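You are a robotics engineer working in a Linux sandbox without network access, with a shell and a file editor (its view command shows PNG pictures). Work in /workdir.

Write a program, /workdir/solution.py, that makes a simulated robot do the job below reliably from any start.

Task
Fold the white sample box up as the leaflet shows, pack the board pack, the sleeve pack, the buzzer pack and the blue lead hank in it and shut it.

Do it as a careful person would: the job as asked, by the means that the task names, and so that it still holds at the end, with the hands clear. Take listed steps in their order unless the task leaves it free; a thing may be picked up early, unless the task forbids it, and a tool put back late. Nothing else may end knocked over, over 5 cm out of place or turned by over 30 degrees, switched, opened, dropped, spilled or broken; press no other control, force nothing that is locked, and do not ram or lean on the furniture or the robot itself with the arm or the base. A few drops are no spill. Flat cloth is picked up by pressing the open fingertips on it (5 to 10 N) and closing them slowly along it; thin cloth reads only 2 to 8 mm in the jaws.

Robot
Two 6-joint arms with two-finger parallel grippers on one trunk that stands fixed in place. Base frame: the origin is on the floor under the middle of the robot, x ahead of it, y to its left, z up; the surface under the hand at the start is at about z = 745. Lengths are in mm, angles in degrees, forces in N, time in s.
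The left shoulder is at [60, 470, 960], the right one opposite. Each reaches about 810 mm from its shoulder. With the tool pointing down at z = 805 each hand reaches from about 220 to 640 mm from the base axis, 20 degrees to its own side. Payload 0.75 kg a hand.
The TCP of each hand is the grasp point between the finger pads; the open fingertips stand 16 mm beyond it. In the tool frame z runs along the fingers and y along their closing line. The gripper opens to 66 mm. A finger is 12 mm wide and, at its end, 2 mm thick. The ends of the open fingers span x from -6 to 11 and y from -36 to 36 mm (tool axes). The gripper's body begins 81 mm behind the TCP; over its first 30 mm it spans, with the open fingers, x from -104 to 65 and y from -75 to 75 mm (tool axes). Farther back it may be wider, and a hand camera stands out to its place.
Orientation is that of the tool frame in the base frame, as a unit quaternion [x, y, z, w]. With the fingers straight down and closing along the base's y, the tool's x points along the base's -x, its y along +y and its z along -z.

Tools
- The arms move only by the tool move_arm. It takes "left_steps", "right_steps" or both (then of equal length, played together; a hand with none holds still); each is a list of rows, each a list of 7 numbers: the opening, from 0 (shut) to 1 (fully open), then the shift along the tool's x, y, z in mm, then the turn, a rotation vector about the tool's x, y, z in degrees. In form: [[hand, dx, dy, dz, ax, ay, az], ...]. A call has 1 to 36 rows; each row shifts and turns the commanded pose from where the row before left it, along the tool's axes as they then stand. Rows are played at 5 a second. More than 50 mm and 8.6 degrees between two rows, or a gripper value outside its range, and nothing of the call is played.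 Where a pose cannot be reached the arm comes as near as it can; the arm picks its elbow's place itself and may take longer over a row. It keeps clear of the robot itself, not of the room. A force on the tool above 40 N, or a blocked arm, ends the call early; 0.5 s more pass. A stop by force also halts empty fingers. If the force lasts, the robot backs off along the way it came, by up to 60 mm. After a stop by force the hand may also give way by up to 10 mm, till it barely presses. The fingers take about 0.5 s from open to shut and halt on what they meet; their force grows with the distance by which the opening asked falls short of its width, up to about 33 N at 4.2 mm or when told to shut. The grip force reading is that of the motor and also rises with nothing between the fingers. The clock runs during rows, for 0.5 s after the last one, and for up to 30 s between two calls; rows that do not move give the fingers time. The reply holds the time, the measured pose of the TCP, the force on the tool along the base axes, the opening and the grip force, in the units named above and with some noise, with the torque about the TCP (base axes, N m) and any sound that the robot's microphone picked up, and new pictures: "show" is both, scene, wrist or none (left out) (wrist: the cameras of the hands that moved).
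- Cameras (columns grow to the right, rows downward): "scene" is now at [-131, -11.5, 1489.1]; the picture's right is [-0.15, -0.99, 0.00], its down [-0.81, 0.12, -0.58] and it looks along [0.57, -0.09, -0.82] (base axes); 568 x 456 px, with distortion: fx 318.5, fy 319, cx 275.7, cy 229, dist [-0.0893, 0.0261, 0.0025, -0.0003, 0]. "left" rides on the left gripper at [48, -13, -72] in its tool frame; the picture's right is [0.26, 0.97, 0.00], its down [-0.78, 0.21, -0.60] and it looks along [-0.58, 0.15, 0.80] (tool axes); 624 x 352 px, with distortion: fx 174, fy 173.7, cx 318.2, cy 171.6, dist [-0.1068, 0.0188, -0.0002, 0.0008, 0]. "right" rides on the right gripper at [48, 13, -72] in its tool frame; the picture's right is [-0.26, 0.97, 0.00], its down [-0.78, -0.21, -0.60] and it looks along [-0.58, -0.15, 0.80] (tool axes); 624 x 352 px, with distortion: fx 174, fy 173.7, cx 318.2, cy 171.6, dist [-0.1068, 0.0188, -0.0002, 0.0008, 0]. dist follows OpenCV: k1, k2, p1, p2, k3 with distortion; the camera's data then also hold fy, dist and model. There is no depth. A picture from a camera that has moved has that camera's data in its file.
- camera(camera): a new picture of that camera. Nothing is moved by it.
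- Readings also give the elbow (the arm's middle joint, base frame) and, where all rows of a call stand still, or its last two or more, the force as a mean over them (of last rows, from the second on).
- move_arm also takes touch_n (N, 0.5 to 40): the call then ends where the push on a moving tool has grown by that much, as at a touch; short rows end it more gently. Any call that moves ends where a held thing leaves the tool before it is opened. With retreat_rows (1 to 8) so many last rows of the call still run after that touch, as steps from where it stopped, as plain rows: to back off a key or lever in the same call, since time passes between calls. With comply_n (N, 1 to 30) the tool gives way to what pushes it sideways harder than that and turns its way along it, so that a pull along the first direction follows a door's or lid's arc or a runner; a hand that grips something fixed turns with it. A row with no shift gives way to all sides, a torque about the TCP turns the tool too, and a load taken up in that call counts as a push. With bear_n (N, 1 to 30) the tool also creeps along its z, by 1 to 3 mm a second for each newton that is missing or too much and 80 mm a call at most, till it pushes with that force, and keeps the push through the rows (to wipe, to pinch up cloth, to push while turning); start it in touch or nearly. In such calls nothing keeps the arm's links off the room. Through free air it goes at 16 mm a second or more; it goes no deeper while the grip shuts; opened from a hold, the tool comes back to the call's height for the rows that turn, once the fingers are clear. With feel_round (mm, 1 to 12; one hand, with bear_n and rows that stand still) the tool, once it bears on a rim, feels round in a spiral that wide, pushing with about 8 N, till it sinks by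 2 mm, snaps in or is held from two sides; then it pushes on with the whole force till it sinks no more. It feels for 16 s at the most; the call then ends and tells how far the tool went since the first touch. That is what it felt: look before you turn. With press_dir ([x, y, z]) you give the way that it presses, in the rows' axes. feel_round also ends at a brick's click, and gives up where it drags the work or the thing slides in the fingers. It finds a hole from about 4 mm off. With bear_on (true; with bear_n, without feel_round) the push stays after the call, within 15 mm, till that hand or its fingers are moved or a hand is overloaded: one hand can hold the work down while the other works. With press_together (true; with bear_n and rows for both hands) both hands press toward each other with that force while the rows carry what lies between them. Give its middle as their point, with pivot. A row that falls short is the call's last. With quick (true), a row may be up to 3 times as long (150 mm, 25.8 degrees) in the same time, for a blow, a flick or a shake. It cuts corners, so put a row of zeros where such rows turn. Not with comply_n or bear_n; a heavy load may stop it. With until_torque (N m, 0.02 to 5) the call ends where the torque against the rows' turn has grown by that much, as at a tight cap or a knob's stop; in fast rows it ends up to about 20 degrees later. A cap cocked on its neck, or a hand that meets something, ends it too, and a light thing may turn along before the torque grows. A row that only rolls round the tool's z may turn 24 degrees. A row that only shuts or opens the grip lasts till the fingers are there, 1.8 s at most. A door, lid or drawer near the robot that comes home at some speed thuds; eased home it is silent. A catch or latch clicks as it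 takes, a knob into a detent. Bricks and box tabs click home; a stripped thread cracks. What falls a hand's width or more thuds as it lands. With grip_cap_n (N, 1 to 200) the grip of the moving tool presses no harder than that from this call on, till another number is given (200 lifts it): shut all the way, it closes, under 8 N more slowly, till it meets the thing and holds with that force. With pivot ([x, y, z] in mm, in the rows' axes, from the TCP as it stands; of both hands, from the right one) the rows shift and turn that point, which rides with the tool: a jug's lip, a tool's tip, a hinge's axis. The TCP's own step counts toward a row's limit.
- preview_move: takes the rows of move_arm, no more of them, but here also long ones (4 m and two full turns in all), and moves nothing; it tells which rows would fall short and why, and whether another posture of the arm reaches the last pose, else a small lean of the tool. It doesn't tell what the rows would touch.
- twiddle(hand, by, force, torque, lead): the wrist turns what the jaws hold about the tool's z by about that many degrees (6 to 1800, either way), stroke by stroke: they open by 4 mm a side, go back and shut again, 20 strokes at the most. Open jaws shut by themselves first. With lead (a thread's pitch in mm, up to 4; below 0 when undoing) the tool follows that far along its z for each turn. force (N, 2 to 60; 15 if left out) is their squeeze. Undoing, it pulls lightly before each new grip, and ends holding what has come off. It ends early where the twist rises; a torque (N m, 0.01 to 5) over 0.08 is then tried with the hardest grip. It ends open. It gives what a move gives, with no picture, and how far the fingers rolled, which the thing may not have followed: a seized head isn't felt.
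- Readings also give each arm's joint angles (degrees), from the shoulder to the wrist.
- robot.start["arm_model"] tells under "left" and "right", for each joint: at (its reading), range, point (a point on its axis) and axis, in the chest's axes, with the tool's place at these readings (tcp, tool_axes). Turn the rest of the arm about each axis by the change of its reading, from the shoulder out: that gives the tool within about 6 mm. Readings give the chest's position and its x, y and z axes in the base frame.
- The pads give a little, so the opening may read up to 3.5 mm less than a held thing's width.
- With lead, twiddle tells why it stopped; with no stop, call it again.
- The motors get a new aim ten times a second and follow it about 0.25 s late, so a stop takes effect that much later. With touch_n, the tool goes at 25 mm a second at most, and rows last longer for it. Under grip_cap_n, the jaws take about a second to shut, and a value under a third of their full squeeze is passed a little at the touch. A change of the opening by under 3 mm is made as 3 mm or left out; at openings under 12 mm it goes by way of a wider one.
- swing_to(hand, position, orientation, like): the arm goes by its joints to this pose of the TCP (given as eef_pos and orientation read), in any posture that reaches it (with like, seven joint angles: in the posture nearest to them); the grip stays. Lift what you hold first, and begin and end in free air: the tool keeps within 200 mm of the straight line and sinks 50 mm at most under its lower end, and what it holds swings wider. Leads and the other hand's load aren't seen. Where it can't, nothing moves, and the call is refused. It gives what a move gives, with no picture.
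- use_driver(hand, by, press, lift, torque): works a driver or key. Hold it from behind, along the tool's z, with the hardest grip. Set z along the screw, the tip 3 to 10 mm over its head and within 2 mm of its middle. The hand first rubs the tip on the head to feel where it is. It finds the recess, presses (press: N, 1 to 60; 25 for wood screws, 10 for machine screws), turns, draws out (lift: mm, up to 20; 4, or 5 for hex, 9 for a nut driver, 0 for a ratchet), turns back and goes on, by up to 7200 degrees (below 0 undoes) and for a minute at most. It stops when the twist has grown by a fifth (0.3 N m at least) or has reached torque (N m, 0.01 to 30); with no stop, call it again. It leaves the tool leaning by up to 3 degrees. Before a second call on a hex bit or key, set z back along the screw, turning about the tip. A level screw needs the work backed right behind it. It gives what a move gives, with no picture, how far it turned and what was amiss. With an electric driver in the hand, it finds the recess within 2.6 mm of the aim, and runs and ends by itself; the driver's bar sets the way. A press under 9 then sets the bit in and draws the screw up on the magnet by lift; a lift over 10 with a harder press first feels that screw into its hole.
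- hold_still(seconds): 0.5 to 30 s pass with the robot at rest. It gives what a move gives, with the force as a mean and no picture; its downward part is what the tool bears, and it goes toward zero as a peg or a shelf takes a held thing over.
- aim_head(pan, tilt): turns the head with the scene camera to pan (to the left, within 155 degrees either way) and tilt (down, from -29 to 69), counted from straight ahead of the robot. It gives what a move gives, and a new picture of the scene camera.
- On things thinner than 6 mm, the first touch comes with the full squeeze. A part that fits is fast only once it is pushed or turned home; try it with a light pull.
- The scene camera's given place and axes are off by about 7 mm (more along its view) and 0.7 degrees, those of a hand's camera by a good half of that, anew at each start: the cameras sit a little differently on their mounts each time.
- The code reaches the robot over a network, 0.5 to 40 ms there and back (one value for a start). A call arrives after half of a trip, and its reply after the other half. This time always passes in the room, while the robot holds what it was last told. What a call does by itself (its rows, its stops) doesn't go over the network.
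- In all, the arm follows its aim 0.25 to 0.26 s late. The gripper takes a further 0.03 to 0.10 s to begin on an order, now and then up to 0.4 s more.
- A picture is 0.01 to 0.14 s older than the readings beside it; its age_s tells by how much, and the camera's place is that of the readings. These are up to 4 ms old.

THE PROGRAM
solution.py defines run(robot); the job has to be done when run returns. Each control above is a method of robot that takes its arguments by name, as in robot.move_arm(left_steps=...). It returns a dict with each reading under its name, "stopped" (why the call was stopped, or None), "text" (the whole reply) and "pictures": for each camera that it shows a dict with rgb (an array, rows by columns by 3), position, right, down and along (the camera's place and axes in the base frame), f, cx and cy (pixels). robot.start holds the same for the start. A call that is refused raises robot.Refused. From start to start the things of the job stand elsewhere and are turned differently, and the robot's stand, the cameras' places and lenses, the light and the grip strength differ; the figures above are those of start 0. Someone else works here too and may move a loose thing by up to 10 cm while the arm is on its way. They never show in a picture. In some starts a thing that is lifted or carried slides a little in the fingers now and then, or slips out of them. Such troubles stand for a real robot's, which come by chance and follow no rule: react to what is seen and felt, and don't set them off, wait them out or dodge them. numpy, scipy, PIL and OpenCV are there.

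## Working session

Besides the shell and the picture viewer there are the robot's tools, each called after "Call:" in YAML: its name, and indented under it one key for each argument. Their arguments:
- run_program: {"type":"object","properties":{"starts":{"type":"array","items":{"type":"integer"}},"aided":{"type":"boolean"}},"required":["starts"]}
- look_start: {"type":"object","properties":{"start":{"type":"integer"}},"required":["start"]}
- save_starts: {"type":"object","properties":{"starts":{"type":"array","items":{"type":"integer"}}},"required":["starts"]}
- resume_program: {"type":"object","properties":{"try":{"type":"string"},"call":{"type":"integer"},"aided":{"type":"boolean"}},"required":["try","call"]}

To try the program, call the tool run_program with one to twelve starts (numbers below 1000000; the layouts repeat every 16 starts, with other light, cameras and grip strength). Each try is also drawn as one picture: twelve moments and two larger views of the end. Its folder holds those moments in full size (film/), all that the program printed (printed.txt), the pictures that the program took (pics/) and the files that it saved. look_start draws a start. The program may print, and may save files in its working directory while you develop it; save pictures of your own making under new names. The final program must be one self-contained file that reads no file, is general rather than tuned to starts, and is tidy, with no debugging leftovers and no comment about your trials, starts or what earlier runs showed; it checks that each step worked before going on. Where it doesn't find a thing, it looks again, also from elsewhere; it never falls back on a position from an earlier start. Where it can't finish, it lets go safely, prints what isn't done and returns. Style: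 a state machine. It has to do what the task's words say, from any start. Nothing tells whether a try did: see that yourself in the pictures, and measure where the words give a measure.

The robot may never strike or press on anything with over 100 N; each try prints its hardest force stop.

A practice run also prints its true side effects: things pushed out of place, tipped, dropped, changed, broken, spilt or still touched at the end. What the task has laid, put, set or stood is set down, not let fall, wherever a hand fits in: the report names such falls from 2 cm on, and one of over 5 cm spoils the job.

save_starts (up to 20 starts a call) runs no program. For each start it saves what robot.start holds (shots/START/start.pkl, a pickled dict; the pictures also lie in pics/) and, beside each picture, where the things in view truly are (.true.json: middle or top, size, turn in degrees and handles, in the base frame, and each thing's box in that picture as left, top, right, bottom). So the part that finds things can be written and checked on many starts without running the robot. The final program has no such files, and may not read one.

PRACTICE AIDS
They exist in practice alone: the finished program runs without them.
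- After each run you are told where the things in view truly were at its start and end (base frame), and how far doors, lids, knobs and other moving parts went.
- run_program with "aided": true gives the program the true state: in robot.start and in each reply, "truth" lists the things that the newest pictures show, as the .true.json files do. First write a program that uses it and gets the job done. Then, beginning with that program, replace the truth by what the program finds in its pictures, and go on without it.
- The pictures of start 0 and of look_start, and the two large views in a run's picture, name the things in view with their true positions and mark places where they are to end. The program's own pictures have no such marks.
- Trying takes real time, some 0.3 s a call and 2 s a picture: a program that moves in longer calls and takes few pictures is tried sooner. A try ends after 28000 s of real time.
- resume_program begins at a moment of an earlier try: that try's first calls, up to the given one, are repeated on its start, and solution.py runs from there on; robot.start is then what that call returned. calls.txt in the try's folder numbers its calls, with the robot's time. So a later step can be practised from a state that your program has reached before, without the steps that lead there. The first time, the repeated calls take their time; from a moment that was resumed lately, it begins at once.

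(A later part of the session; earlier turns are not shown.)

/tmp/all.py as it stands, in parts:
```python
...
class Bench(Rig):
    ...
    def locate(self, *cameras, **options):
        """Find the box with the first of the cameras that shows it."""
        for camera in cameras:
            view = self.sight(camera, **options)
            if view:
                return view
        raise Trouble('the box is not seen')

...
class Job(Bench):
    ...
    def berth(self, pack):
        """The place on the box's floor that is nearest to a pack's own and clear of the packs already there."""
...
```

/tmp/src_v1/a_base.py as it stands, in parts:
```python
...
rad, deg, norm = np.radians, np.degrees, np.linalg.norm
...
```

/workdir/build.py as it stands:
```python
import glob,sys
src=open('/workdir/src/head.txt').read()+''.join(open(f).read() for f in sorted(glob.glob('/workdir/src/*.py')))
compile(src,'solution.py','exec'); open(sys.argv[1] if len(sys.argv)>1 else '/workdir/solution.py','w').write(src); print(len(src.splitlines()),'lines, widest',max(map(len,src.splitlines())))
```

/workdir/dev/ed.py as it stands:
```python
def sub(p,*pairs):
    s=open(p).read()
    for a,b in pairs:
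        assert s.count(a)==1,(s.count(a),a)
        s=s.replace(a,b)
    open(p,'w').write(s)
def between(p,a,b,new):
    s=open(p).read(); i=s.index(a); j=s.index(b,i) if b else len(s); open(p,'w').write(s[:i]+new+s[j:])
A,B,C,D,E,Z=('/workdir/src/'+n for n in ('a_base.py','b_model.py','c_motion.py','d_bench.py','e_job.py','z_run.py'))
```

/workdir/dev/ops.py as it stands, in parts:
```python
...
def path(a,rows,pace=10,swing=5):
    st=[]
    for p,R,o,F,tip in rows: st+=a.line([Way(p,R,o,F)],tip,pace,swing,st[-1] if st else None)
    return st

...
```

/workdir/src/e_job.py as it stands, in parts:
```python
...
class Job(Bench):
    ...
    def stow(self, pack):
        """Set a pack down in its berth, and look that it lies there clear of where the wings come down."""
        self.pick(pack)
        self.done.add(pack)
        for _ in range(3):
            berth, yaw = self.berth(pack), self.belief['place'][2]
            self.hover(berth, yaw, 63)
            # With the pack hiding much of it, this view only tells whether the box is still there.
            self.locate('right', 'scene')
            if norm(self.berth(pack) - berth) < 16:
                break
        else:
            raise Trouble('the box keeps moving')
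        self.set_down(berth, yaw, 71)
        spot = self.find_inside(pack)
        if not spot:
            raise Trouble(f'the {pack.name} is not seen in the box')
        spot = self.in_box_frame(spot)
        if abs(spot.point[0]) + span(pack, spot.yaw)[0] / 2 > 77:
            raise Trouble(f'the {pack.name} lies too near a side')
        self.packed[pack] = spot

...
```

```bash
cd /workdir && python3 - <<'EOF'
import sys; sys.path.insert(0,'dev')
from ed import *
sub(E,("""            # With the pack hiding much of it, this view only tells whether the box is still there.
            self.locate('right', 'scene')
            if norm(self.berth(pack) - berth) < 16:
""","""            self.locate('scene', 'right')
            if norm(self.berth(pack) - berth) < 12:
"""))
EOF
python3 build.py; awk '{ if (length($0)>m) m=length($0) } END {print m}' solution.py; wc -l solution.py; python3 -m pyflakes solution.py 2>&1 | head; cp solution.py dev/built_ctx14a.py; cat src/a_base.py src/c_motion.py
```

```text
1823 lines, widest 120
120
1823 solution.py
python3.13: No module named pyflakes
import contextlib
import copy
from collections import Counter, namedtuple

import numpy as np
import cv2
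from scipy.ndimage import map_coordinates
from scipy.spatial.transform import Rotation

rad, deg, norm = np.radians, np.degrees, np.linalg.norm
TABLE = 745.0


class Trouble(Exception):
    """A step did not come off."""


# ---------------------------------------------------------------- geometry

def V(*a):
    return np.array(a, float)


EX, EY, EZ = np.eye(3)


def unit(v):
    return np.asarray(v, float) / norm(v)


def turn(v):
    """Rotation matrix of a rotation vector."""
    return cv2.Rodrigues(np.asarray(v, float))[0]


def rotvec(R):
    return Rotation.from_matrix(R).as_rotvec()


def ry(a):
    c, s = np.cos(a), np.sin(a)
    return np.array([[c, 0, s], [0, 1, 0], [-s, 0, c]])


def rz(a):
    c, s = np.cos(a), np.sin(a)
    return np.array([[c, -s, 0], [s, c, 0], [0, 0, 1]])


def wrap(a):
    return (a + np.pi) % (2 * np.pi) - np.pi


def tool(z, x=None, y=None):
    """Tool axes with the fingers along z and the x or y axis as near as may be to the one given."""
    z = unit(z)
    x = unit(np.cross(y, z)) if x is None else unit(V(*x) - z * (z @ x))
    return np.c_[x, np.cross(z, x), z]


DOWN = tool(-EZ, x=-EX)

# ---------------------------------------------------------------- arm kinematics

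SIDE = {'left': 1, 'right': -1}
UPPER, CRANK, FORE, HAND = np.hypot(300, 60), np.arctan2(60, 300), 300.0, 199.7
LOW = rad([-173, -102, 6, -172, -103, -172])
HIGH = rad([173, 68, 170, 172, 124, 172])


def shoulder(hand):
    return V(60, 470 * SIDE[hand], 960)


def chain(hand, q):
    """TCP, tool axes, and a point and the direction of each joint's axis."""
    s, o = SIDE[hand], shoulder(hand)
    R0 = rz(-s * q[0])
    elbow = o + (R0 @ ry(q[1] + CRANK))[:, 2] * UPPER
    R1 = R0 @ ry(q[1] + q[2])
    wrist = elbow + R1[:, 2] * FORE
    R2 = R1 @ rz(-s * q[3])
    R = R2 @ ry(q[4]) @ rz(-s * q[5])
    points = np.array([o, o, elbow, wrist, wrist, wrist])
    axes = np.array([-s * EZ, R0[:, 1], R0[:, 1], -s * R1[:, 2], R2[:, 1], -s * R[:, 2]])
    return wrist + R[:, 2] * HAND, R, points, axes


def forward(hand, q):
    return chain(hand, q)[:2]


def inverse(hand, p, R, near=None):
    """The joint angles for a pose (nearest to `near`, else with the wrist bent down), or None if it is too far off."""
    s = SIDE[hand]
    w = p - R[:, 2] * HAND - shoulder(hand)
    r = np.hypot(w[0], w[1])
    d = np.hypot(r, w[2])
    if not 50 < d < UPPER + FORE - 0.5:
        return None
    az, slope = np.arctan2(w[1], w[0]), np.arctan2(r, w[2])
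    q1 = slope - np.arccos((UPPER ** 2 + d * d - FORE ** 2) / (2 * UPPER * d)) - CRANK
    q2 = slope + np.arccos((FORE ** 2 + d * d - UPPER ** 2) / (2 * FORE * d)) - q1
    M = (rz(az) @ ry(q1 + q2)).T @ R
    q4 = np.arccos(np.clip(M[2, 2], -1, 1))
    q3, q5 = np.arctan2(M[1, 2], M[0, 2]), np.arctan2(M[2, 1], -M[2, 0])
    both = [V(-s * az, q1, q2, wrap(-s * q3 + k * np.pi), (1 - 2 * k) * q4, wrap(-s * q5 + k * np.pi))
            for k in (0, 1)]
    return both[0] if near is None else min(both, key=lambda q: np.abs(q - near).sum())


def read_joints(reply, hand):
    q = rad(np.delete(np.array(reply[hand + '_joint angles'], float), 2))
    R = Rotation.from_quat(reply[hand + '_orientation']).as_matrix()
    finer = inverse(hand, V(*reply[hand + '_eef_pos']), R, q)
    return finer if finer is not None and np.abs(finer - q).max() < rad(0.3) else q


# ---------------------------------------------------------------- moving the soft arms

TCP, TIP, JAW = V(0, 0, 0), V(0, 0, 16), 66.0
SAG = rad([0, .114, .101, .124, .327, 0])           # per N m of weight
PLAY = rad([.156, .467, .183, .136, .203, .167])    # by which friction holds a joint back
PLAY_LOADED = rad([0, .08, .069, .175, .021, 0])    # more of it, per N m of load
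STIFFNESS = V(70, 265, 227, 78, 37, 10)             # N m / rad

# A way puts the point `tip` of the tool at `point`; what it leaves out stays as it was.
Way = namedtuple('Way', 'point axes opening push tip', defaults=(None,) * 5)
Step = namedtuple('Step', 'q opening push tip')


def dwell(rows, **change):
    return [Way(**change)] + [Way()] * (rows - 1)


class Frame(namedtuple('Frame', 'axes origin')):
    """A frame in which ways are laid out."""

    def point(self, *local):
        return self.origin + self.axes @ V(*local)

    def local(self, point):
        return (point - self.origin) @ self.axes

    def way(self, point=None, axes=None, opening=None, push=None, tip=None):
        return Way(None if point is None else self.point(*point), None if axes is None else self.axes @ axes,
                   opening, None if push is None else self.axes @ (push * np.ones(3)), tip)


class Arm:
    """An arm's state, and the rows that take it along a way in spite of its sag and friction."""

    def __init__(self, hand, belief, reply):
        self.hand, self.belief = hand, belief
        self.read(reply)
        self.goal = Step(self.q, JAW, np.zeros(3), TIP)
        self.lean, self.command, self.doubt = np.zeros(6), self.aim(self.goal, 0), 1.0

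    def read(self, reply):
        self.q = read_joints(reply, self.hand)
        self.opening = reply[self.hand + '_opening']

    def pose(self, q, tip=TIP):
        p, R = forward(self.hand, q + self.belief[self.hand + ' joints'])
        return p + R @ tip, R

    def where(self, tip=TIP):
        return self.pose(self.q, tip)[0]

    def lag(self):
        """From where the working point is to where it should be."""
        return self.pose(self.goal.q, self.goal.tip)[0] - self.where(self.goal.tip)

    def solve(self, point, axes, tip=TIP, near=None):
        """The joint readings that put `tip` at a point, or None."""
        error = self.belief[self.hand + ' joints']
        q = inverse(self.hand, point - axes @ tip, axes, near)
        return None if q is None or (q - error < LOW).any() or (q - error > HIGH).any() else q - error

    def reaches(self, point, axes, tip=TIP):
        q = self.solve(point, axes, tip)
        return q is not None and q[2] > rad(28) and q[1] < rad(66) and np.abs(q[3:]).max() < rad(165)

    def eased(self, point, axes, tip=TIP):
        """The axes, leant away from the shoulder as little as brings the point within easy reach."""
        across = unit(np.cross(point - shoulder(self.hand), EZ))
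        for lean in rad(np.arange(0, 80, 3)):
            if self.reaches(point, turn(across * lean) @ axes, tip):
                return turn(across * lean) @ axes
        raise Trouble(f'the {self.hand} arm does not reach {np.round(point)}')

    def withdrawn(self, distance):
        """The way back along the fingers, leant if the arm would not reach otherwise."""
        p, R = self.pose(self.goal.q)
        point = p - distance * R[:, 2]
        return Way(point, self.eased(point, R) if self.solve(point, R, TIP, self.goal.q) is None else R)

    def give(self, step):
        """How far the joints yield under a step's push."""
        p, R, points, axes = chain(self.hand, step.q)
        return np.cross(axes, p + R @ step.tip - points) @ step.push * 1e-3 / STIFFNESS

    def aim(self, step, lean):
        """The pose to command so that the arm comes to rest at a step, pushing as it says."""
        _, R, points, axes = chain(self.hand, step.q)
        weight = np.zeros(6)
        for mass, centre, n in ((1.0, (points[0] + points[2]) / 2, 2), (0.9, (points[2] + points[3]) / 2, 4),
                                (0.9, points[3] + R[:, 2] * 90, 6)):
            weight[:n] += 9.81e-3 * mass * (np.cross(centre - points[:n], -EZ) * axes[:n]).sum(1)
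        give = self.give(step)
        friction = PLAY + PLAY_LOADED * np.abs(weight - give * STIFFNESS)
        return forward(self.hand, step.q - SAG * weight + friction * lean + give)

    def rows(self, steps):
        rows = []
        for step in steps:
            self.lean = np.clip(self.lean + (step.q - self.goal.q + 0.4 * self.give(step)) / rad(0.06), -1, 1)
            self.goal = step
            (p0, R0), (p1, R1) = self.command, self.aim(step, self.lean)
            shift, twist = R0.T @ (p1 - p0), rotvec(R0.T @ R1)
            k = min(1, 49.5 / (norm(shift) + 1e-9), rad(8.5) / (norm(twist) + 1e-9))
            rows.append(np.r_[np.clip(step.opening / JAW, 0, 1), k * shift, deg(k * twist)].tolist())
            self.command = p0 + R0 @ shift * k, R0 @ turn(twist * k)
        return rows

    def learn(self, gain):
        """At rest in free air: infer from where the arm is what command it is following."""
        (p0, R0), (p1, R1) = self.command, self.aim(self.goal._replace(q=self.q), self.lean)
        self.command = p0 + gain * (p1 - p0), R0 @ turn(gain * rotvec(R0.T @ R1))

    def halt(self, settled):
        """A move has ended early. Unless the arm has settled since, its command is the pose that it reads."""
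        self.goal, self.doubt = self.goal._replace(q=self.q, push=np.zeros(3)), 1.0
        self.command = self.aim(self.goal, self.lean) if settled else forward(self.hand, self.q)

    def line(self, ways, pace=20.0, swing=5.0, start=None):
        """Steps along straight lines through the ways, of at most `pace` mm and `swing` degrees."""
        last, steps = start or self.goal, []
        for way in ways:
            tip = way.tip if way.tip is not None else last.tip if way.point is None else TIP
            p, R = self.pose(last.q, tip)
            point = p if way.point is None else way.point
            twist = np.zeros(3) if way.axes is None else rotvec(R.T @ way.axes)
            opening = last.opening if way.opening is None else way.opening
            push, before = last.push if way.push is None else way.push * np.ones(3), last.push
            n = int(max(1, np.ceil(norm(point - p) / pace - 0.01), np.ceil(deg(norm(twist)) / swing - 0.01)))
            for k in np.arange(1, n + 1) / n:
                q = last.q if way.point is None else self.solve(p + (point - p) * k, R @ turn(twist * k), tip, last.q)
                if q is None or np.abs(q - last.q).max() > rad(40):
                    raise Trouble(f'the {self.hand} arm does not reach {np.round(point)}')
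                last = Step(q, opening, before + (push - before) * k, tip)
                steps.append(last)
        return steps

    def follows(self, ways):
        """Whether the arm can go through the ways once it is at the first."""
        q = self.solve(ways[0].point, ways[0].axes)
        with contextlib.suppress(Trouble):
            return q is not None and bool(self.line(ways, start=self.goal._replace(q=q)))
        return False

    def swing(self, q, opening, last, floor):
        """Steps straight through joint space, raised wherever the fingertips would pass under `floor`."""
        poses = [self.pose(last.q + (q - last.q) * k) for k in np.linspace(0, 1, 13)]
        need = [max(norm(b[0] - a[0]) / 36, deg(norm(rotvec(a[1].T @ b[1]))) / 7.2) for a, b in zip(poses, poses[1:])]
        n = int(max(1, np.ceil(12 * max(need)), np.ceil(np.abs(q - last.q).max() / rad(10))))
        floor, steps = min(floor, poses[0][0][2], poses[-1][0][2]), []
        for k in np.arange(1, n + 1) / n:
            between = last.q + (q - last.q) * k
            p, R = self.pose(between)
            raised = self.solve(p + EZ * max(0, floor - p[2]), R, TIP, between)
            steps.append(Step(between if raised is None else raised, opening, np.zeros(3), TIP))
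        return steps

    def route(self, way, height):
        """Steps up to a height over the table, across, and down to a way."""
        tip, steps = TIP if way.tip is None else way.tip, []
        p, R = self.pose(self.goal.q)
        if p[2] < TABLE + height - 5:
            up = V(*p[:2], TABLE + height)
            steps = self.line([Way(up, self.eased(up, R), push=0)])
        last, top = ([self.goal] + steps)[-1], V(*way.point[:2], max(way.point[2], TABLE + height))
        q = self.solve(top, self.eased(top, way.axes, tip), tip)
        steps += self.swing(q, last.opening if way.opening is None else way.opening, last, TABLE + height)
        return steps + self.line([way], start=steps[-1])


class Rig:
    """Both arms and the cameras."""

    def __init__(self, robot):
        self.robot, self.belief = robot, Belief()
        self.arms = {hand: Arm(hand, self.belief, robot.start) for hand in SIDE}
        self.left, self.right = self.arms.values()
        self.heard = ''

    def call(self, control, **arguments):
        try:
            reply = getattr(self.robot, control)(**arguments)
        except self.robot.Refused as refusal:
            raise Trouble(f'{control} was refused: {refusal}') from None
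        self.heard += str(reply.get('heard') or '')
        return reply

    def take(self, reply):
        for arm in self.arms.values():
            arm.read(reply)
        return reply

    def play(self, plans, free=False, **options):
        """Play steps, given for one arm or both; `free` says that they end touching nothing."""
        n = max(map(len, plans.values()))
        plans = {arm: [steps[(i * len(steps) - 1) // n] for i in range(1, n + 1)] for arm, steps in plans.items()}
        for i in range(0, n, 36):
            rows = {arm.hand + '_steps': arm.rows(steps[i:i + 36]) for arm, steps in plans.items()}
            reply = self.take(self.call('move_arm', **rows, **options))
            stopped, short = reply['stopped'], [reply[key] for key in reply if 'out of reach' in key]
            if stopped or short:
                for arm in self.arms.values() if stopped else plans:
                    arm.halt(settled=not stopped or (arm in plans and 'force' in stopped))
                raise Trouble(f'a move ended early: {stopped or short[0]}')
        for arm in plans if free else ():
            arm.learn(arm.doubt)
            arm.doubt = max(0.3, arm.doubt / (1 + arm.doubt))

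    def move(self, arm, *ways, pace=20.0, swing=5.0, **options):
        self.play({arm: arm.line(ways, pace, swing)}, **options)

    def travel(self, arm, way, height=80, **options):
        self.play({arm: arm.route(way, height)}, free=True, **options)

    def park(self, *arms, height=110):
        """Take arms out of the head camera's view of the table."""
        self.play({arm: arm.route(Way(V(290, 430 * SIDE[arm.hand], 960), DOWN, JAW), height) for arm in arms},
                  free=True, grip_cap_n=200)

    def wait(self, seconds):
        self.take(self.call('hold_still', seconds=seconds))

    def look(self, name, aim=None):
        """A new picture; with `aim`, the head is first turned to that pan and tilt."""
        reply = self.call('camera', camera=name) if aim is None else self.call('aim_head', pan=aim[0], tilt=aim[1])
        return View(name, reply['pictures'][name], self.arms[name].q if name in self.arms else None)
```

Call:
run_program:
  starts: [200000,210001,220002,230003,240004,260005,270006,280007,290008,300009,310010,320011]

```text
start 200000: the program ran to its end; ended at 868 s after 344 calls; force stops 0; side effects: none; picture: runs/092_start200000/film.png
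truly, at the start (base frame, mm): white sample box middle [323.0, 157.0, 746.0], turned -15.0 degrees; board pack middle [537.0, -38.0, 755.0], turned 11.0 degrees; white sample box inside top [324.0, 159.0, 748.0], turned -15.0 degrees; sleeve pack middle [432.0, -53.0, 754.0], turned 56.0 degrees; buzzer pack middle [495.0, -153.0, 754.0], turned -14.0 degrees; blue lead hank middle [323.0, -251.0, 755.0], turned 108.0 degrees; white sample box front wall middle [295.0, 56.0, 746.0], turned to -0.0 degrees (shut 90.0, open 0.0); white sample box wall top middle [288.0, 28.0, 746.0], turned to -0.0 degrees (shut 90.0, open 0.0); white sample box right front ear middle [403.0, 26.0, 746.0], turned to -0.0 degrees (shut 90.0, open 0.0); white sample box right side middle [431.0, 127.0, 746.0], turned to 0.0 degrees (shut 90.0, open 0.0); white sample box inner wall middle [280.0, 1.0, 746.0], turned to -0.0 degrees (shut 90.0, open 0.0); white sample box left front ear middle [187.0, 85.0, 746.0], turned to -0.0 degrees (shut 90.0, open 0.0); white sample box left side middle [215.0, 187.0, 746.0], turned to -0.0 degrees (shut 90.0, open 0.0); white sample box back wall middle [351.0, 258.0, 746.0], turned to -0.0 degrees (shut 90.0, open 0.0); white sample box right back ear middle [459.0, 228.0, 746.0], turned to 0.0 degrees (shut 90.0, open 0.0); white sample box left back ear middle [243.0, 287.0, 746.0], turned to 0.0 degrees (shut 90.0, open 0.0)
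truly, at the end (base frame, mm): white sample box middle [376.0, -22.0, 746.0], turned -1.0 degrees; board pack middle [407.0, 7.0, 758.0], turned -1.0 degrees; white sample box inside top [376.0, -20.0, 748.0], turned -1.0 degrees; sleeve pack middle [339.0, 8.0, 757.0], turned -1.0 degrees; blue lead hank middle [343.0, -44.0, 758.0], turned 179.0 degrees; white sample box wall top middle [375.0, -98.0, 798.0], turned to 90.3 degrees (shut 90.0, open 0.0); white sample box left front ear middle [318.0, -97.0, 772.0], turned to 89.6 degrees (shut 90.0, open 0.0); white sample box front wall middle [375.0, -101.0, 772.0], turned to 89.4 degrees (shut 90.0, open 0.0); white sample box inner wall middle [375.0, -94.0, 772.0], turned to 88.9 degrees (shut 90.0, open 0.0); white sample box left back ear middle [319.0, 55.0, 772.0], turned to 89.5 degrees (shut 90.0, open 0.0); white sample box back wall middle [377.0, 58.0, 772.0], turned to 87.7 degrees (shut 90.0, open 0.0); leaflet middle [676.0, 252.0, 878.0], turned -100.0 degrees
truly, parts that move: white sample box front wall turns from 90 (shut) to 0 (open) degrees: -0 at the start, -2.5 to 90.4 on the way, 89.4 at the end; white sample box wall top turns from 90 (shut) to 0 (open) degrees: -0 at the start, -0.2 to 90.9 on the way, 90.3 at the end; white sample box right front ear turns from 90 (shut) to 0 (open) degrees: -0 at the start, -43.2 to 148.7 on the way, 89.6 at the end; white sample box right side turns from 90 (shut) to 0 (open) degrees: 0 at the start, 0 to 150.3 on the way, 89.8 at the end; white sample box inner wall turns from 90 (shut) to 0 (open) degrees: -0 at the start, -0.1 to 110.9 on the way, 88.9 at the end; white sample box left front ear turns from 90 (shut) to 0 (open) degrees: -0 at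 the start, -57.2 to 142.6 on the way, 89.6 at the end; white sample box left side turns from 90 (shut) to 0 (open) degrees: -0 at the start, -0 to 154.2 on the way, 90 at the end; white sample box back wall turns from 90 (shut) to 0 (open) degrees: -0 at the start, -0.8 to 90.5 on the way, 87.7 at the end

start 210001: the program ran to its end; ended at 863 s after 342 calls; force stops 0; side effects: none; picture: runs/092_start210001/film.png
truly, at the start (base frame, mm): white sample box middle [377.0, 215.0, 746.0], turned 32.0 degrees; board pack middle [427.0, -55.0, 755.0], turned -7.0 degrees; white sample box inside top [376.0, 216.0, 748.0], turned 32.0 degrees; sleeve pack middle [313.0, -139.0, 754.0], turned -118.0 degrees; buzzer pack middle [570.0, 3.0, 754.0], turned 9.0 degrees; blue lead hank middle [410.0, -147.0, 755.0], turned 127.0 degrees; white sample box front wall middle [432.0, 126.0, 746.0], turned to -0.0 degrees (shut 90.0, open 0.0); white sample box left side middle [282.0, 156.0, 746.0], turned to 0.0 degrees (shut 90.0, open 0.0); white sample box wall top middle [448.0, 101.0, 746.0], turned to -0.0 degrees (shut 90.0, open 0.0); white sample box back wall middle [322.0, 304.0, 746.0], turned to -0.0 degrees (shut 90.0, open 0.0); white sample box left front ear middle [337.0, 67.0, 746.0], turned to -0.0 degrees (shut 90.0, open 0.0); white sample box right side middle [473.0, 274.0, 746.0], turned to -0.0 degrees (shut 90.0, open 0.0); white sample box inner wall middle [463.0, 77.0, 746.0], turned to -0.0 degrees (shut 90.0, open 0.0); white sample box left back ear middle [227.0, 245.0, 746.0], turned to 0.0 degrees (shut 90.0, open 0.0); white sample box right front ear middle [528.0, 185.0, 746.0], turned to -0.0 degrees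 (shut 90.0, open 0.0); white sample box right back ear middle [417.0, 363.0, 746.0], turned to 0.0 degrees (shut 90.0, open 0.0)
truly, at the end (base frame, mm): white sample box middle [376.0, -24.0, 746.0], turned -1.0 degrees; board pack middle [410.0, 6.0, 758.0], turned -1.0 degrees; white sample box inside top [376.0, -22.0, 748.0], turned -1.0 degrees; sleeve pack middle [342.0, 9.0, 757.0], turned 179.0 degrees; buzzer pack middle [416.0, -48.0, 757.0], turned -1.0 degrees; blue lead hank middle [344.0, -47.0, 758.0], turned 180.0 degrees; white sample box wall top middle [375.0, -100.0, 798.0], turned to 90.4 degrees (shut 90.0, open 0.0); white sample box left front ear middle [318.0, -99.0, 772.0], turned to 89.6 degrees (shut 90.0, open 0.0); white sample box front wall middle [375.0, -103.0, 772.0], turned to 89.4 degrees (shut 90.0, open 0.0); white sample box inner wall middle [375.0, -96.0, 772.0], turned to 88.8 degrees (shut 90.0, open 0.0); white sample box left back ear middle [319.0, 53.0, 772.0], turned to 89.5 degrees (shut 90.0, open 0.0); white sample box back wall middle [377.0, 56.0, 772.0], turned to 88.6 degrees (shut 90.0, open 0.0)
truly, parts that move: white sample box front wall turns from 90 (shut) to 0 (open) degrees: -0 at the start, -2.5 to 90.5 on the way, 89.4 at the end; white sample box left side turns from 90 (shut) to 0 (open) degrees: 0 at the start, 0 to 153.6 on the way, 89.6 at the end; white sample box wall top turns from 90 (shut) to 0 (open) degrees: -0 at the start, -0.2 to 90.6 on the way, 90.4 at the end; white sample box back wall turns from 90 (shut) to 0 (open) degrees: -0 at the start, -1 to 90.5 on the way, 88.6 at the end; white sample box left front ear turns from 90 (shut) to 0 (open) degrees: -0 at the start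, -55 to 142.2 on the way, 89.6 at the end; white sample box right side turns from 90 (shut) to 0 (open) degrees: -0 at the start, -0 to 148.3 on the way, 89.3 at the end; white sample box inner wall turns from 90 (shut) to 0 (open) degrees: -0 at the start, -0 to 110.9 on the way, 88.8 at the end; white sample box left back ear turns from 90 (shut) to 0 (open) degrees: 0 at the start, -54.9 to 143.2 on the way, 89.5 at the end

start 220002: the program ran to its end; ended at 845 s after 331 calls; force stops 0; side effects: none; picture: runs/092_start220002/film.png
truly, at the start (base frame, mm): white sample box middle [463.0, 227.0, 746.0], turned 8.0 degrees; board pack middle [607.0, -44.0, 755.0], turned -72.0 degrees; white sample box inside top [463.0, 229.0, 748.0], turned 8.0 degrees; sleeve pack middle [318.0, -6.0, 754.0], turned -167.0 degrees; buzzer pack middle [394.0, -221.0, 754.0], turned 146.0 degrees; blue lead hank middle [426.0, -139.0, 755.0], turned -144.0 degrees; white sample box left side middle [352.0, 211.0, 746.0], turned to 0.0 degrees (shut 90.0, open 0.0); white sample box left front ear middle [366.0, 107.0, 746.0], turned to -0.0 degrees (shut 90.0, open 0.0); white sample box left back ear middle [338.0, 315.0, 746.0], turned to 0.0 degrees (shut 90.0, open 0.0); white sample box front wall middle [477.0, 123.0, 746.0], turned to -0.0 degrees (shut 90.0, open 0.0); white sample box wall top middle [481.0, 94.0, 746.0], turned to -0.0 degrees (shut 90.0, open 0.0); white sample box inner wall middle [485.0, 66.0, 746.0], turned to -0.0 degrees (shut 90.0, open 0.0); white sample box back wall middle [448.0, 331.0, 746.0], turned to -0.0 degrees (shut 90.0, open 0.0); white sample box left lid wing middle [334.0, 418.0, 746.0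], turned to 0.0 degrees (shut 90.0, open 0.0); white sample box right side middle [574.0, 242.0, 746.0], turned to 0.0 degrees (shut 90.0, open 0.0); white sample box right front ear middle [588.0, 138.0, 746.0], turned to -0.0 degrees (shut 90.0, open 0.0)
truly, at the end (base frame, mm): white sample box middle [376.0, -26.0, 746.0], turned 0.0 degrees; board pack middle [409.0, 6.0, 758.0], turned 0.0 degrees; white sample box inside top [376.0, -24.0, 748.0], turned 0.0 degrees; sleeve pack middle [338.0, 5.0, 757.0], turned 179.0 degrees; buzzer pack middle [417.0, -48.0, 757.0], turned 180.0 degrees; blue lead hank middle [344.0, -53.0, 758.0], turned 180.0 degrees; white sample box wall top middle [376.0, -102.0, 797.0], turned to 91.4 degrees (shut 90.0, open 0.0); white sample box left front ear middle [319.0, -101.0, 772.0], turned to 89.6 degrees (shut 90.0, open 0.0); white sample box front wall middle [376.0, -105.0, 772.0], turned to 89.4 degrees (shut 90.0, open 0.0); white sample box inner wall middle [376.0, -98.0, 772.0], turned to 87.8 degrees (shut 90.0, open 0.0); white sample box lid flap middle [376.0, -94.0, 773.0], turned to 86.0 degrees (shut 90.0, open 0.0); white sample box right front ear middle [433.0, -102.0, 772.0], turned to 89.6 degrees (shut 90.0, open 0.0); white sample box left back ear middle [319.0, 50.0, 772.0], turned to 89.5 degrees (shut 90.0, open 0.0); white sample box back wall middle [377.0, 54.0, 772.0], turned to 87.6 degrees (shut 90.0, open 0.0)
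truly, parts that move: white sample box left side turns from 90 (shut) to 0 (open) degrees: 0 at the start, 0 to 155.5 on the way, 90 at the end; white sample box left front ear turns from 90 (shut) to 0 (open) degrees: -0 at the start, -61.3 to 142.8 on the way, 89.6 at the end; white sample box left back ear turns from 90 (shut) to 0 (open) degrees: 0 at the start, -61.2 to 145.7 on the way, 89.5 at the end; white sample box front wall turns from 90 (shut) to 0 (open) degrees: -0 at the start, -3.1 to 90.5 on the way, 89.4 at the end; white sample box wall top turns from 90 (shut) to 0 (open) degrees: -0 at the start, -0.2 to 91.9 on the way, 91.4 at the end; white sample box inner wall turns from 90 (shut) to 0 (open) degrees: -0 at the start, -0 to 111.7 on the way, 87.8 at the end; white sample box back wall turns from 90 (shut) to 0 (open) degrees: -0 at the start, -0.7 to 90.5 on the way, 87.6 at the end; white sample box left lid wing turns from 90 (shut) to 0 (open) degrees: 0 at the start, 0 to 157.6 on the way, 90.6 at the end

start 230003: the program ran to its end; ended at 817 s after 316 calls; force stops 0; side effects: none; picture: runs/092_start230003/film.png
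truly, at the start (base frame, mm): white sample box middle [496.0, 202.0, 746.0], turned -4.0 degrees; board pack middle [576.0, -38.0, 755.0], turned -151.0 degrees; white sample box inside top [496.0, 203.0, 748.0], turned -4.0 degrees; sleeve pack middle [391.0, -178.0, 754.0], turned 65.0 degrees; buzzer pack middle [554.0, -271.0, 754.0], turned 6.0 degrees; blue lead hank middle [474.0, -107.0, 755.0], turned 128.0 degrees; white sample box left front ear middle [377.0, 105.0, 746.0], turned to -0.0 degrees (shut 90.0, open 0.0); white sample box left side middle [384.0, 210.0, 746.0], turned to -0.0 degrees (shut 90.0, open 0.0); white sample box front wall middle [488.0, 97.0, 746.0], turned to -0.0 degrees (shut 90.0, open 0.0); white sample box wall top middle [486.0, 68.0, 746.0], turned to -0.0 degrees (shut 90.0, open 0.0); white sample box inner wall middle [484.0, 40.0, 746.0], turned to -0.0 degrees (shut 90.0, open 0.0); white sample box left back ear middle [392.0, 314.0, 746.0], turned to 0.0 degrees (shut 90.0, open 0.0); white sample box back wall middle [503.0, 306.0, 746.0], turned to -0.0 degrees (shut 90.0, open 0.0); white sample box right front ear middle [600.0, 89.0, 746.0], turned to -0.0 degrees (shut 90.0, open 0.0); white sample box right side middle [608.0, 194.0, 746.0], turned to -0.0 degrees (shut 90.0, open 0.0); white sample box left lid wing middle [409.0, 416.0, 746.0], turned to 0.0 degrees (shut 90.0, open 0.0)
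truly, at the end (base frame, mm): white sample box middle [403.0, -23.0, 746.0], turned -1.0 degrees; board pack middle [436.0, 11.0, 758.0], turned -180.0 degrees; white sample box inside top [403.0, -21.0, 748.0], turned -1.0 degrees; sleeve pack middle [366.0, 9.0, 757.0], turned -1.0 degrees; buzzer pack middle [444.0, -43.0, 757.0], turned 0.0 degrees; white sample box wall top middle [402.0, -99.0, 798.0], turned to 88.9 degrees (shut 90.0, open 0.0); white sample box left front ear middle [344.0, -98.0, 772.0], turned to 89.6 degrees (shut 90.0, open 0.0); white sample box front wall middle [402.0, -102.0, 772.0], turned to 89.4 degrees (shut 90.0, open 0.0); white sample box inner wall middle [402.0, -95.0, 772.0], turned to 90.3 degrees (shut 90.0, open 0.0); white sample box left back ear middle [346.0, 54.0, 772.0], turned to 89.5 degrees (shut 90.0, open 0.0); white sample box back wall middle [404.0, 57.0, 772.0], turned to 87.7 degrees (shut 90.0, open 0.0)
truly, parts that move: white sample box left front ear turns from 90 (shut) to 0 (open) degrees: -0 at the start, -53.4 to 141.4 on the way, 89.6 at the end; white sample box left side turns from 90 (shut) to 0 (open) degrees: -0 at the start, -0 to 153.2 on the way, 89.7 at the end; white sample box front wall turns from 90 (shut) to 0 (open) degrees: -0 at the start, -1.8 to 90.2 on the way, 89.4 at the end; white sample box wall top turns from 90 (shut) to 0 (open) degrees: -0 at the start, -0.2 to 89.3 on the way, 88.9 at the end; white sample box inner wall turns from 90 (shut) to 0 (open) degrees: -0 at the start, -0.1 to 109.9 on the way, 90.3 at the end; white sample box left back ear turns from 90 (shut) to 0 (open) degrees: 0 at the start, -53.3 to 144.4 on the way, 89.5 at the end; white sample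 box back wall turns from 90 (shut) to 0 (open) degrees: -0 at the start, -0.8 to 90.5 on the way, 87.7 at the end; white sample box right front ear turns from 90 (shut) to 0 (open) degrees: -0 at the start, -44.5 to 148 on the way, 89.6 at the end

start 240004: the program ran to its end; ended at 858 s after 340 calls; force stops 0; side effects: none; picture: runs/092_start240004/film.png
truly, at the start (base frame, mm): white sample box middle [375.0, 219.0, 746.0], turned 20.0 degrees; board pack middle [312.0, -40.0, 755.0], turned 61.0 degrees; white sample box inside top [375.0, 220.0, 748.0], turned 20.0 degrees; sleeve pack middle [549.0, -122.0, 754.0], turned 86.0 degrees; buzzer pack middle [477.0, -52.0, 754.0], turned -164.0 degrees; blue lead hank middle [338.0, -173.0, 755.0], turned -64.0 degrees; white sample box left side middle [270.0, 180.0, 746.0], turned to 0.0 degrees (shut 90.0, open 0.0); white sample box left front ear middle [307.0, 81.0, 746.0], turned to -0.0 degrees (shut 90.0, open 0.0); white sample box front wall middle [412.0, 121.0, 746.0], turned to -0.0 degrees (shut 90.0, open 0.0); white sample box wall top middle [422.0, 93.0, 746.0], turned to -0.0 degrees (shut 90.0, open 0.0); white sample box inner wall middle [432.0, 67.0, 746.0], turned to -0.0 degrees (shut 90.0, open 0.0); white sample box left back ear middle [234.0, 277.0, 746.0], turned to 0.0 degrees (shut 90.0, open 0.0); white sample box back wall middle [339.0, 317.0, 746.0], turned to -0.0 degrees (shut 90.0, open 0.0); white sample box right side middle [480.0, 258.0, 746.0], turned to -0.0 degrees (shut 90.0, open 0.0); white sample box right front ear middle [517.0, 159.0, 746.0], turned to -0.0 degrees (shut 90.0, open 0.0); white sample box right back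 ear middle [444.0, 356.0, 746.0], turned to 0.0 degrees (shut 90.0, open 0.0)
truly, at the end (base frame, mm): white sample box middle [376.0, -21.0, 746.0], turned 0.0 degrees; board pack middle [406.0, 7.0, 758.0], turned 2.0 degrees; white sample box inside top [376.0, -19.0, 748.0], turned 0.0 degrees; sleeve pack middle [336.0, 8.0, 757.0], turned 0.0 degrees; buzzer pack middle [413.0, -47.0, 757.0], turned -179.0 degrees; blue lead hank middle [343.0, -47.0, 758.0], turned 0.0 degrees; white sample box wall top middle [376.0, -97.0, 798.0], turned to 90.4 degrees (shut 90.0, open 0.0); white sample box left front ear middle [319.0, -97.0, 772.0], turned to 89.6 degrees (shut 90.0, open 0.0); white sample box front wall middle [376.0, -100.0, 772.0], turned to 89.4 degrees (shut 90.0, open 0.0); white sample box inner wall middle [376.0, -93.0, 772.0], turned to 88.8 degrees (shut 90.0, open 0.0); white sample box left back ear middle [318.0, 55.0, 772.0], turned to 89.5 degrees (shut 90.0, open 0.0); white sample box back wall middle [376.0, 59.0, 772.0], turned to 88.3 degrees (shut 90.0, open 0.0); white sample box right back ear middle [434.0, 55.0, 772.0], turned to 89.5 degrees (shut 90.0, open 0.0)
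truly, parts that move: white sample box left side turns from 90 (shut) to 0 (open) degrees: 0 at the start, 0 to 154.6 on the way, 89.6 at the end; white sample box left front ear turns from 90 (shut) to 0 (open) degrees: -0 at the start, -58.3 to 141.8 on the way, 89.6 at the end; white sample box front wall turns from 90 (shut) to 0 (open) degrees: -0 at the start, -3.2 to 90.3 on the way, 89.4 at the end; white sample box wall top turns from 90 (shut) to 0 (open) degrees: -0 at the start, -0.2 to 90.7 on the way, 90.4 at the end; white sample box inner wall turns from 90 (shut) to 0 (open) degrees: -0 at the start, -0 to 110.3 on the way, 88.8 at the end; white sample box left back ear turns from 90 (shut) to 0 (open) degrees: 0 at the start, -58.3 to 144.3 on the way, 89.5 at the end; white sample box back wall turns from 90 (shut) to 0 (open) degrees: -0 at the start, -1 to 90.5 on the way, 88.3 at the end; white sample box right side turns from 90 (shut) to 0 (open) degrees: -0 at the start, -0 to 152.7 on the way, 90 at the end

start 260005: the program ran to its end; ended at 800 s after 306 calls; force stops 1, the hardest at 40 N; side effects: none; picture: runs/092_start260005/film.png
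truly, at the start (base frame, mm): white sample box middle [328.0, 86.0, 746.0], turned 12.0 degrees; board pack middle [330.0, -187.0, 755.0], turned 115.0 degrees; white sample box inside top [327.0, 88.0, 748.0], turned 12.0 degrees; sleeve pack middle [494.0, -329.0, 754.0], turned 46.0 degrees; buzzer pack middle [497.0, -119.0, 754.0], turned -140.0 degrees; blue lead hank middle [318.0, -301.0, 755.0], turned -18.0 degrees; white sample box front wall middle [350.0, -16.0, 746.0], turned to -0.0 degrees (shut 90.0, open 0.0); white sample box wall top middle [356.0, -44.0, 746.0], turned to -0.0 degrees (shut 90.0, open 0.0); white sample box inner wall middle [362.0, -72.0, 746.0], turned to -0.0 degrees (shut 90.0, open 0.0); white sample box right front ear middle [459.0, 7.0, 746.0], turned to -0.0 degrees (shut 90.0, open 0.0); white sample box right side middle [438.0, 110.0, 746.0], turned to -0.0 degrees (shut 90.0, open 0.0); white sample box left front ear middle [240.0, -40.0, 746.0], turned to -0.0 degrees (shut 90.0, open 0.0); white sample box left side middle [218.0, 63.0, 746.0], turned to 0.0 degrees (shut 90.0, open 0.0); white sample box back wall middle [306.0, 189.0, 746.0], turned to -0.0 degrees (shut 90.0, open 0.0); white sample box right back ear middle [416.0, 212.0, 746.0], turned to 0.0 degrees (shut 90.0, open 0.0); white sample box left back ear middle [197.0, 165.0, 746.0], turned to 0.0 degrees (shut 90.0, open 0.0)
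truly, at the end (base frame, mm): white sample box middle [374.0, -21.0, 746.0], turned -1.0 degrees; board pack middle [406.0, 9.0, 758.0], turned 179.0 degrees; white sample box inside top [374.0, -20.0, 748.0], turned -1.0 degrees; sleeve pack middle [338.0, 11.0, 757.0], turned 0.0 degrees; buzzer pack middle [413.0, -46.0, 757.0], turned -180.0 degrees; blue lead hank middle [342.0, -46.0, 758.0], turned -1.0 degrees; white sample box wall top middle [372.0, -97.0, 798.0], turned to 88.7 degrees (shut 90.0, open 0.0); white sample box left front ear middle [315.0, -96.0, 772.0], turned to 89.6 degrees (shut 90.0, open 0.0); white sample box front wall middle [372.0, -101.0, 772.0], turned to 89.4 degrees (shut 90.0, open 0.0); white sample box inner wall middle [372.0, -93.0, 773.0], turned to 90.5 degrees (shut 90.0, open 0.0); white sample box left back ear middle [317.0, 56.0, 772.0], turned to 89.5 degrees (shut 90.0, open 0.0); white sample box back wall middle [375.0, 59.0, 772.0], turned to 87.7 degrees (shut 90.0, open 0.0)
truly, parts that move: white sample box front wall turns from 90 (shut) to 0 (open) degrees: -0 at the start, -1.5 to 90.1 on the way, 89.4 at the end; white sample box wall top turns from 90 (shut) to 0 (open) degrees: -0 at the start, -0.2 to 89 on the way, 88.7 at the end; white sample box inner wall turns from 90 (shut) to 0 (open) degrees: -0 at the start, -0 to 110.4 on the way, 90.5 at the end; white sample box right front ear turns from 90 (shut) to 0 (open) degrees: -0 at the start, -44.2 to 147.8 on the way, 89.6 at the end; white sample box right side turns from 90 (shut) to 0 (open) degrees: -0 at the start, -0 to 150.6 on the way, 89.8 at the end; white sample box left front ear turns from 90 (shut) to 0 (open) degrees: -0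 at the start, -55.5 to 143 on the way, 89.6 at the end; white sample box left side turns from 90 (shut) to 0 (open) degrees: 0 at the start, 0 to 153.7 on the way, 89.9 at the end; white sample box back wall turns from 90 (shut) to 0 (open) degrees: -0 at the start, -1.3 to 90.5 on the way, 87.7 at the end
sides: a move ended early: stopped in row 15 (left hand): the force on the tool passed its limit at 40 N (the readings are from after the stop); the commanded pose is now the measured one

start 270006: the program ran to its end; ended at 849 s after 331 calls; force stops 0; side effects: none; picture: runs/092_start270006/film.png
truly, at the start (base frame, mm): white sample box middle [463.0, 254.0, 746.0], turned 30.0 degrees; board pack middle [422.0, -187.0, 755.0], turned -51.0 degrees; white sample box inside top [462.0, 255.0, 748.0], turned 30.0 degrees; sleeve pack middle [350.0, -21.0, 754.0], turned 14.0 degrees; buzzer pack middle [475.0, -27.0, 754.0], turned -137.0 degrees; blue lead hank middle [601.0, -42.0, 755.0], turned -11.0 degrees; white sample box left side middle [366.0, 197.0, 746.0], turned to 0.0 degrees (shut 90.0, open 0.0); white sample box left front ear middle [419.0, 107.0, 746.0], turned to -0.0 degrees (shut 90.0, open 0.0); white sample box left back ear middle [314.0, 287.0, 746.0], turned to 0.0 degrees (shut 90.0, open 0.0); white sample box front wall middle [516.0, 163.0, 746.0], turned to -0.0 degrees (shut 90.0, open 0.0); white sample box back wall middle [410.0, 344.0, 746.0], turned to -0.0 degrees (shut 90.0, open 0.0); white sample box wall top middle [530.0, 139.0, 746.0], turned to -0.0 degrees (shut 90.0, open 0.0); white sample box inner wall middle [545.0, 114.0, 746.0], turned to -0.0 degrees (shut 90.0,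 open 0.0); white sample box left lid wing middle [270.0, 382.0, 746.0], turned to 0.0 degrees (shut 90.0, open 0.0); white sample box right side middle [560.0, 311.0, 746.0], turned to -0.0 degrees (shut 90.0, open 0.0); white sample box lid middle [360.0, 430.0, 746.0], turned to -0.0 degrees (shut 90.0, open 0.0)
truly, at the end (base frame, mm): white sample box middle [376.0, -21.0, 746.0], turned 1.0 degrees; board pack middle [408.0, 7.0, 758.0], turned 2.0 degrees; white sample box inside top [376.0, -19.0, 748.0], turned 1.0 degrees; sleeve pack middle [342.0, 7.0, 757.0], turned -1.0 degrees; buzzer pack middle [415.0, -47.0, 757.0], turned -180.0 degrees; blue lead hank middle [345.0, -49.0, 758.0], turned 1.0 degrees; white sample box wall top middle [377.0, -97.0, 798.0], turned to 89.7 degrees (shut 90.0, open 0.0); white sample box left front ear middle [319.0, -97.0, 772.0], turned to 89.6 degrees (shut 90.0, open 0.0); white sample box front wall middle [377.0, -100.0, 772.0], turned to 89.4 degrees (shut 90.0, open 0.0); white sample box inner wall middle [377.0, -93.0, 772.0], turned to 89.5 degrees (shut 90.0, open 0.0); white sample box left back ear middle [317.0, 55.0, 772.0], turned to 89.5 degrees (shut 90.0, open 0.0); white sample box back wall middle [375.0, 59.0, 772.0], turned to 87.6 degrees (shut 90.0, open 0.0)
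truly, parts that move: white sample box left side turns from 90 (shut) to 0 (open) degrees: 0 at the start, 0 to 151.9 on the way, 89.7 at the end; white sample box left front ear turns from 90 (shut) to 0 (open) degrees: -0 at the start, -43 to 142.4 on the way, 89.6 at the end; white sample box left back ear turns from 90 (shut) to 0 (open) degrees: 0 at the start, -43.4 to 144.4 on the way, 89.5 at the end; white sample box front wall turns from 90 (shut) to 0 (open) degrees: -0 at the start, -2.4 to 90.4 on the way, 89.4 at the end; white sample box back wall turns from 90 (shut) to 0 (open) degrees: -0 at the start, -0.9 to 90.5 on the way, 87.6 at the end; white sample box wall top turns from 90 (shut) to 0 (open) degrees: -0 at the start, -0.2 to 90.1 on the way, 89.7 at the end; white sample box inner wall turns from 90 (shut) to 0 (open) degrees: -0 at the start, -0 to 110.8 on the way, 89.5 at the end; white sample box left lid wing turns from 90 (shut) to 0 (open) degrees: 0 at the start, 0 to 155.8 on the way, 92 at the end

start 280007: the program ran to its end; ended at 800 s after 300 calls; force stops 0; side effects: none; picture: runs/092_start280007/film.png
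truly, at the start (base frame, mm): white sample box middle [449.0, 90.0, 746.0], turned -29.0 degrees; board pack middle [575.0, -375.0, 755.0], turned 55.0 degrees; white sample box inside top [450.0, 92.0, 748.0], turned -29.0 degrees; sleeve pack middle [345.0, -306.0, 754.0], turned 106.0 degrees; buzzer pack middle [543.0, -116.0, 754.0], turned 150.0 degrees; blue lead hank middle [551.0, -270.0, 755.0], turned -45.0 degrees; white sample box left side middle [351.0, 145.0, 746.0], turned to -0.0 degrees (shut 90.0, open 0.0); white sample box left front ear middle [300.0, 54.0, 746.0], turned to -0.0 degrees (shut 90.0, open 0.0); white sample box front wall middle [398.0, -1.0, 746.0], turned to -0.0 degrees (shut 90.0, open 0.0); white sample box inner wall middle [370.0, -51.0, 746.0], turned to -0.0 degrees (shut 90.0, open 0.0); white sample box wall top middle [384.0, -26.0, 746.0], turned to -0.0 degrees (shut 90.0, open 0.0); white sample box left back ear middle [403.0, 236.0, 746.0], turned to 0.0 degrees (shut 90.0, open 0.0); white sample box right front ear middle [495.0, -56.0, 746.0], turned to -0.0 degrees (shut 90.0, open 0.0); white sample box back wall middle [501.0, 181.0, 746.0], turned to -0.0 degrees (shut 90.0, open 0.0); white sample box right side middle [547.0, 35.0, 746.0], turned to 0.0 degrees (shut 90.0, open 0.0); white sample box left lid wing middle [463.0, 321.0, 746.0], turned to 0.0 degrees (shut 90.0, open 0.0)
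truly, at the end (base frame, mm): white sample box middle [380.0, -27.0, 746.0], turned -3.0 degrees; board pack middle [409.0, 4.0, 758.0], turned -2.0 degrees; white sample box inside top [380.0, -25.0, 748.0], turned -3.0 degrees; sleeve pack middle [343.0, 5.0, 757.0], turned 176.0 degrees; buzzer pack middle [418.0, -52.0, 757.0], turned 179.0 degrees; white sample box wall top middle [376.0, -103.0, 798.0], turned to 88.7 degrees (shut 90.0, open 0.0); white sample box left front ear middle [319.0, -100.0, 772.0], turned to 89.6 degrees (shut 90.0, open 0.0); white sample box front wall middle [376.0, -106.0, 772.0], turned to 89.4 degrees (shut 90.0, open 0.0); white sample box inner wall middle [377.0, -99.0, 773.0], turned to 90.5 degrees (shut 90.0, open 0.0); white sample box left back ear middle [325.0, 52.0, 772.0], turned to 89.5 degrees (shut 90.0, open 0.0); white sample box back wall middle [383.0, 53.0, 772.0], turned to 87.6 degrees (shut 90.0, open 0.0)
truly, parts that move: white sample box left side turns from 90 (shut) to 0 (open) degrees: -0 at the start, -0 to 153.2 on the way, 89.7 at the end; white sample box left front ear turns from 90 (shut) to 0 (open) degrees: -0 at the start, -53.7 to 141.8 on the way, 89.6 at the end; white sample box front wall turns from 90 (shut) to 0 (open) degrees: -0 at the start, -2.1 to 90.5 on the way, 89.4 at the end; white sample box inner wall turns from 90 (shut) to 0 (open) degrees: -0 at the start, -0 to 110.7 on the way, 90.5 at the end; white sample box wall top turns from 90 (shut) to 0 (open) degrees: -0 at the start, -0.2 to 90 on the way, 88.7 at the end; white sample box left back ear turns from 90 (shut) to 0 (open) degrees: 0 at the start, -53.6 to 143.3 on the way, 89.5 at the end; white sample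 box right front ear turns from 90 (shut) to 0 (open) degrees: -0 at the start, -46.1 to 147.5 on the way, 89.6 at the end; white sample box back wall turns from 90 (shut) to 0 (open) degrees: -0 at the start, -0.9 to 90.5 on the way, 87.6 at the end

start 290008: the program ran to its end; ended at 829 s after 326 calls; force stops 0; side effects: none; picture: runs/092_start290008/film.png
truly, at the start (base frame, mm): white sample box middle [457.0, 166.0, 746.0], turned -14.0 degrees; board pack middle [540.0, -97.0, 755.0], turned 174.0 degrees; white sample box inside top [458.0, 168.0, 748.0], turned -14.0 degrees; sleeve pack middle [388.0, -183.0, 754.0], turned -146.0 degrees; buzzer pack middle [385.0, -70.0, 754.0], turned 26.0 degrees; blue lead hank middle [543.0, -192.0, 755.0], turned 62.0 degrees; white sample box left side middle [349.0, 194.0, 746.0], turned to 0.0 degrees (shut 90.0, open 0.0); white sample box left front ear middle [323.0, 93.0, 746.0], turned to -0.0 degrees (shut 90.0, open 0.0); white sample box front wall middle [431.0, 65.0, 746.0], turned to -0.0 degrees (shut 90.0, open 0.0); white sample box left back ear middle [375.0, 295.0, 746.0], turned to 0.0 degrees (shut 90.0, open 0.0); white sample box wall top middle [424.0, 37.0, 746.0], turned to -0.0 degrees (shut 90.0, open 0.0); white sample box back wall middle [483.0, 268.0, 746.0], turned to -0.0 degrees (shut 90.0, open 0.0); white sample box inner wall middle [417.0, 9.0, 746.0], turned to -0.0 degrees (shut 90.0, open 0.0); white sample box right side middle [566.0, 139.0, 746.0], turned to 0.0 degrees (shut 90.0, open 0.0); white sample box right front ear middle [540.0, 37.0, 746.0], turned to -0.0 degrees (shut 90.0, open 0.0); white sample box right back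 ear middle [592.0, 240.0, 746.0], turned to 0.0 degrees (shut 90.0, open 0.0)
truly, at the end (base frame, mm): white sample box middle [378.0, -23.0, 746.0], turned -1.0 degrees; board pack middle [410.0, 9.0, 758.0], turned 179.0 degrees; white sample box inside top [378.0, -21.0, 748.0], turned -1.0 degrees; sleeve pack middle [342.0, 8.0, 757.0], turned 178.0 degrees; buzzer pack middle [418.0, -47.0, 757.0], turned 0.0 degrees; white sample box wall top middle [377.0, -99.0, 797.0], turned to 90.6 degrees (shut 90.0, open 0.0); white sample box left front ear middle [320.0, -98.0, 772.0], turned to 89.6 degrees (shut 90.0, open 0.0); white sample box front wall middle [377.0, -102.0, 772.0], turned to 89.4 degrees (shut 90.0, open 0.0); white sample box inner wall middle [377.0, -95.0, 772.0], turned to 88.6 degrees (shut 90.0, open 0.0); white sample box lid flap middle [377.0, -90.0, 773.0], turned to 86.2 degrees (shut 90.0, open 0.0); white sample box left back ear middle [321.0, 54.0, 772.0], turned to 89.5 degrees (shut 90.0, open 0.0); white sample box back wall middle [379.0, 57.0, 772.0], turned to 87.6 degrees (shut 90.0, open 0.0)
truly, parts that move: white sample box left side turns from 90 (shut) to 0 (open) degrees: 0 at the start, 0 to 154.2 on the way, 89.8 at the end; white sample box left front ear turns from 90 (shut) to 0 (open) degrees: -0 at the start, -57.1 to 142.4 on the way, 89.6 at the end; white sample box front wall turns from 90 (shut) to 0 (open) degrees: -0 at the start, -2.6 to 90.2 on the way, 89.4 at the end; white sample box left back ear turns from 90 (shut) to 0 (open) degrees: 0 at the start, -57.1 to 144.1 on the way, 89.5 at the end; white sample box wall top turns from 90 (shut) to 0 (open) degrees: -0 at the start, -0.2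 to 90.9 on the way, 90.6 at the end; white sample box back wall turns from 90 (shut) to 0 (open) degrees: -0 at the start, -0.6 to 90.5 on the way, 87.6 at the end; white sample box inner wall turns from 90 (shut) to 0 (open) degrees: -0 at the start, -0 to 111 on the way, 88.6 at the end; white sample box right side turns from 90 (shut) to 0 (open) degrees: 0 at the start, 0 to 152.4 on the way, 89.8 at the end

start 300009: the program ran to its end; ended at 844 s after 326 calls; force stops 0; side effects: none; picture: runs/092_start300009/film.png
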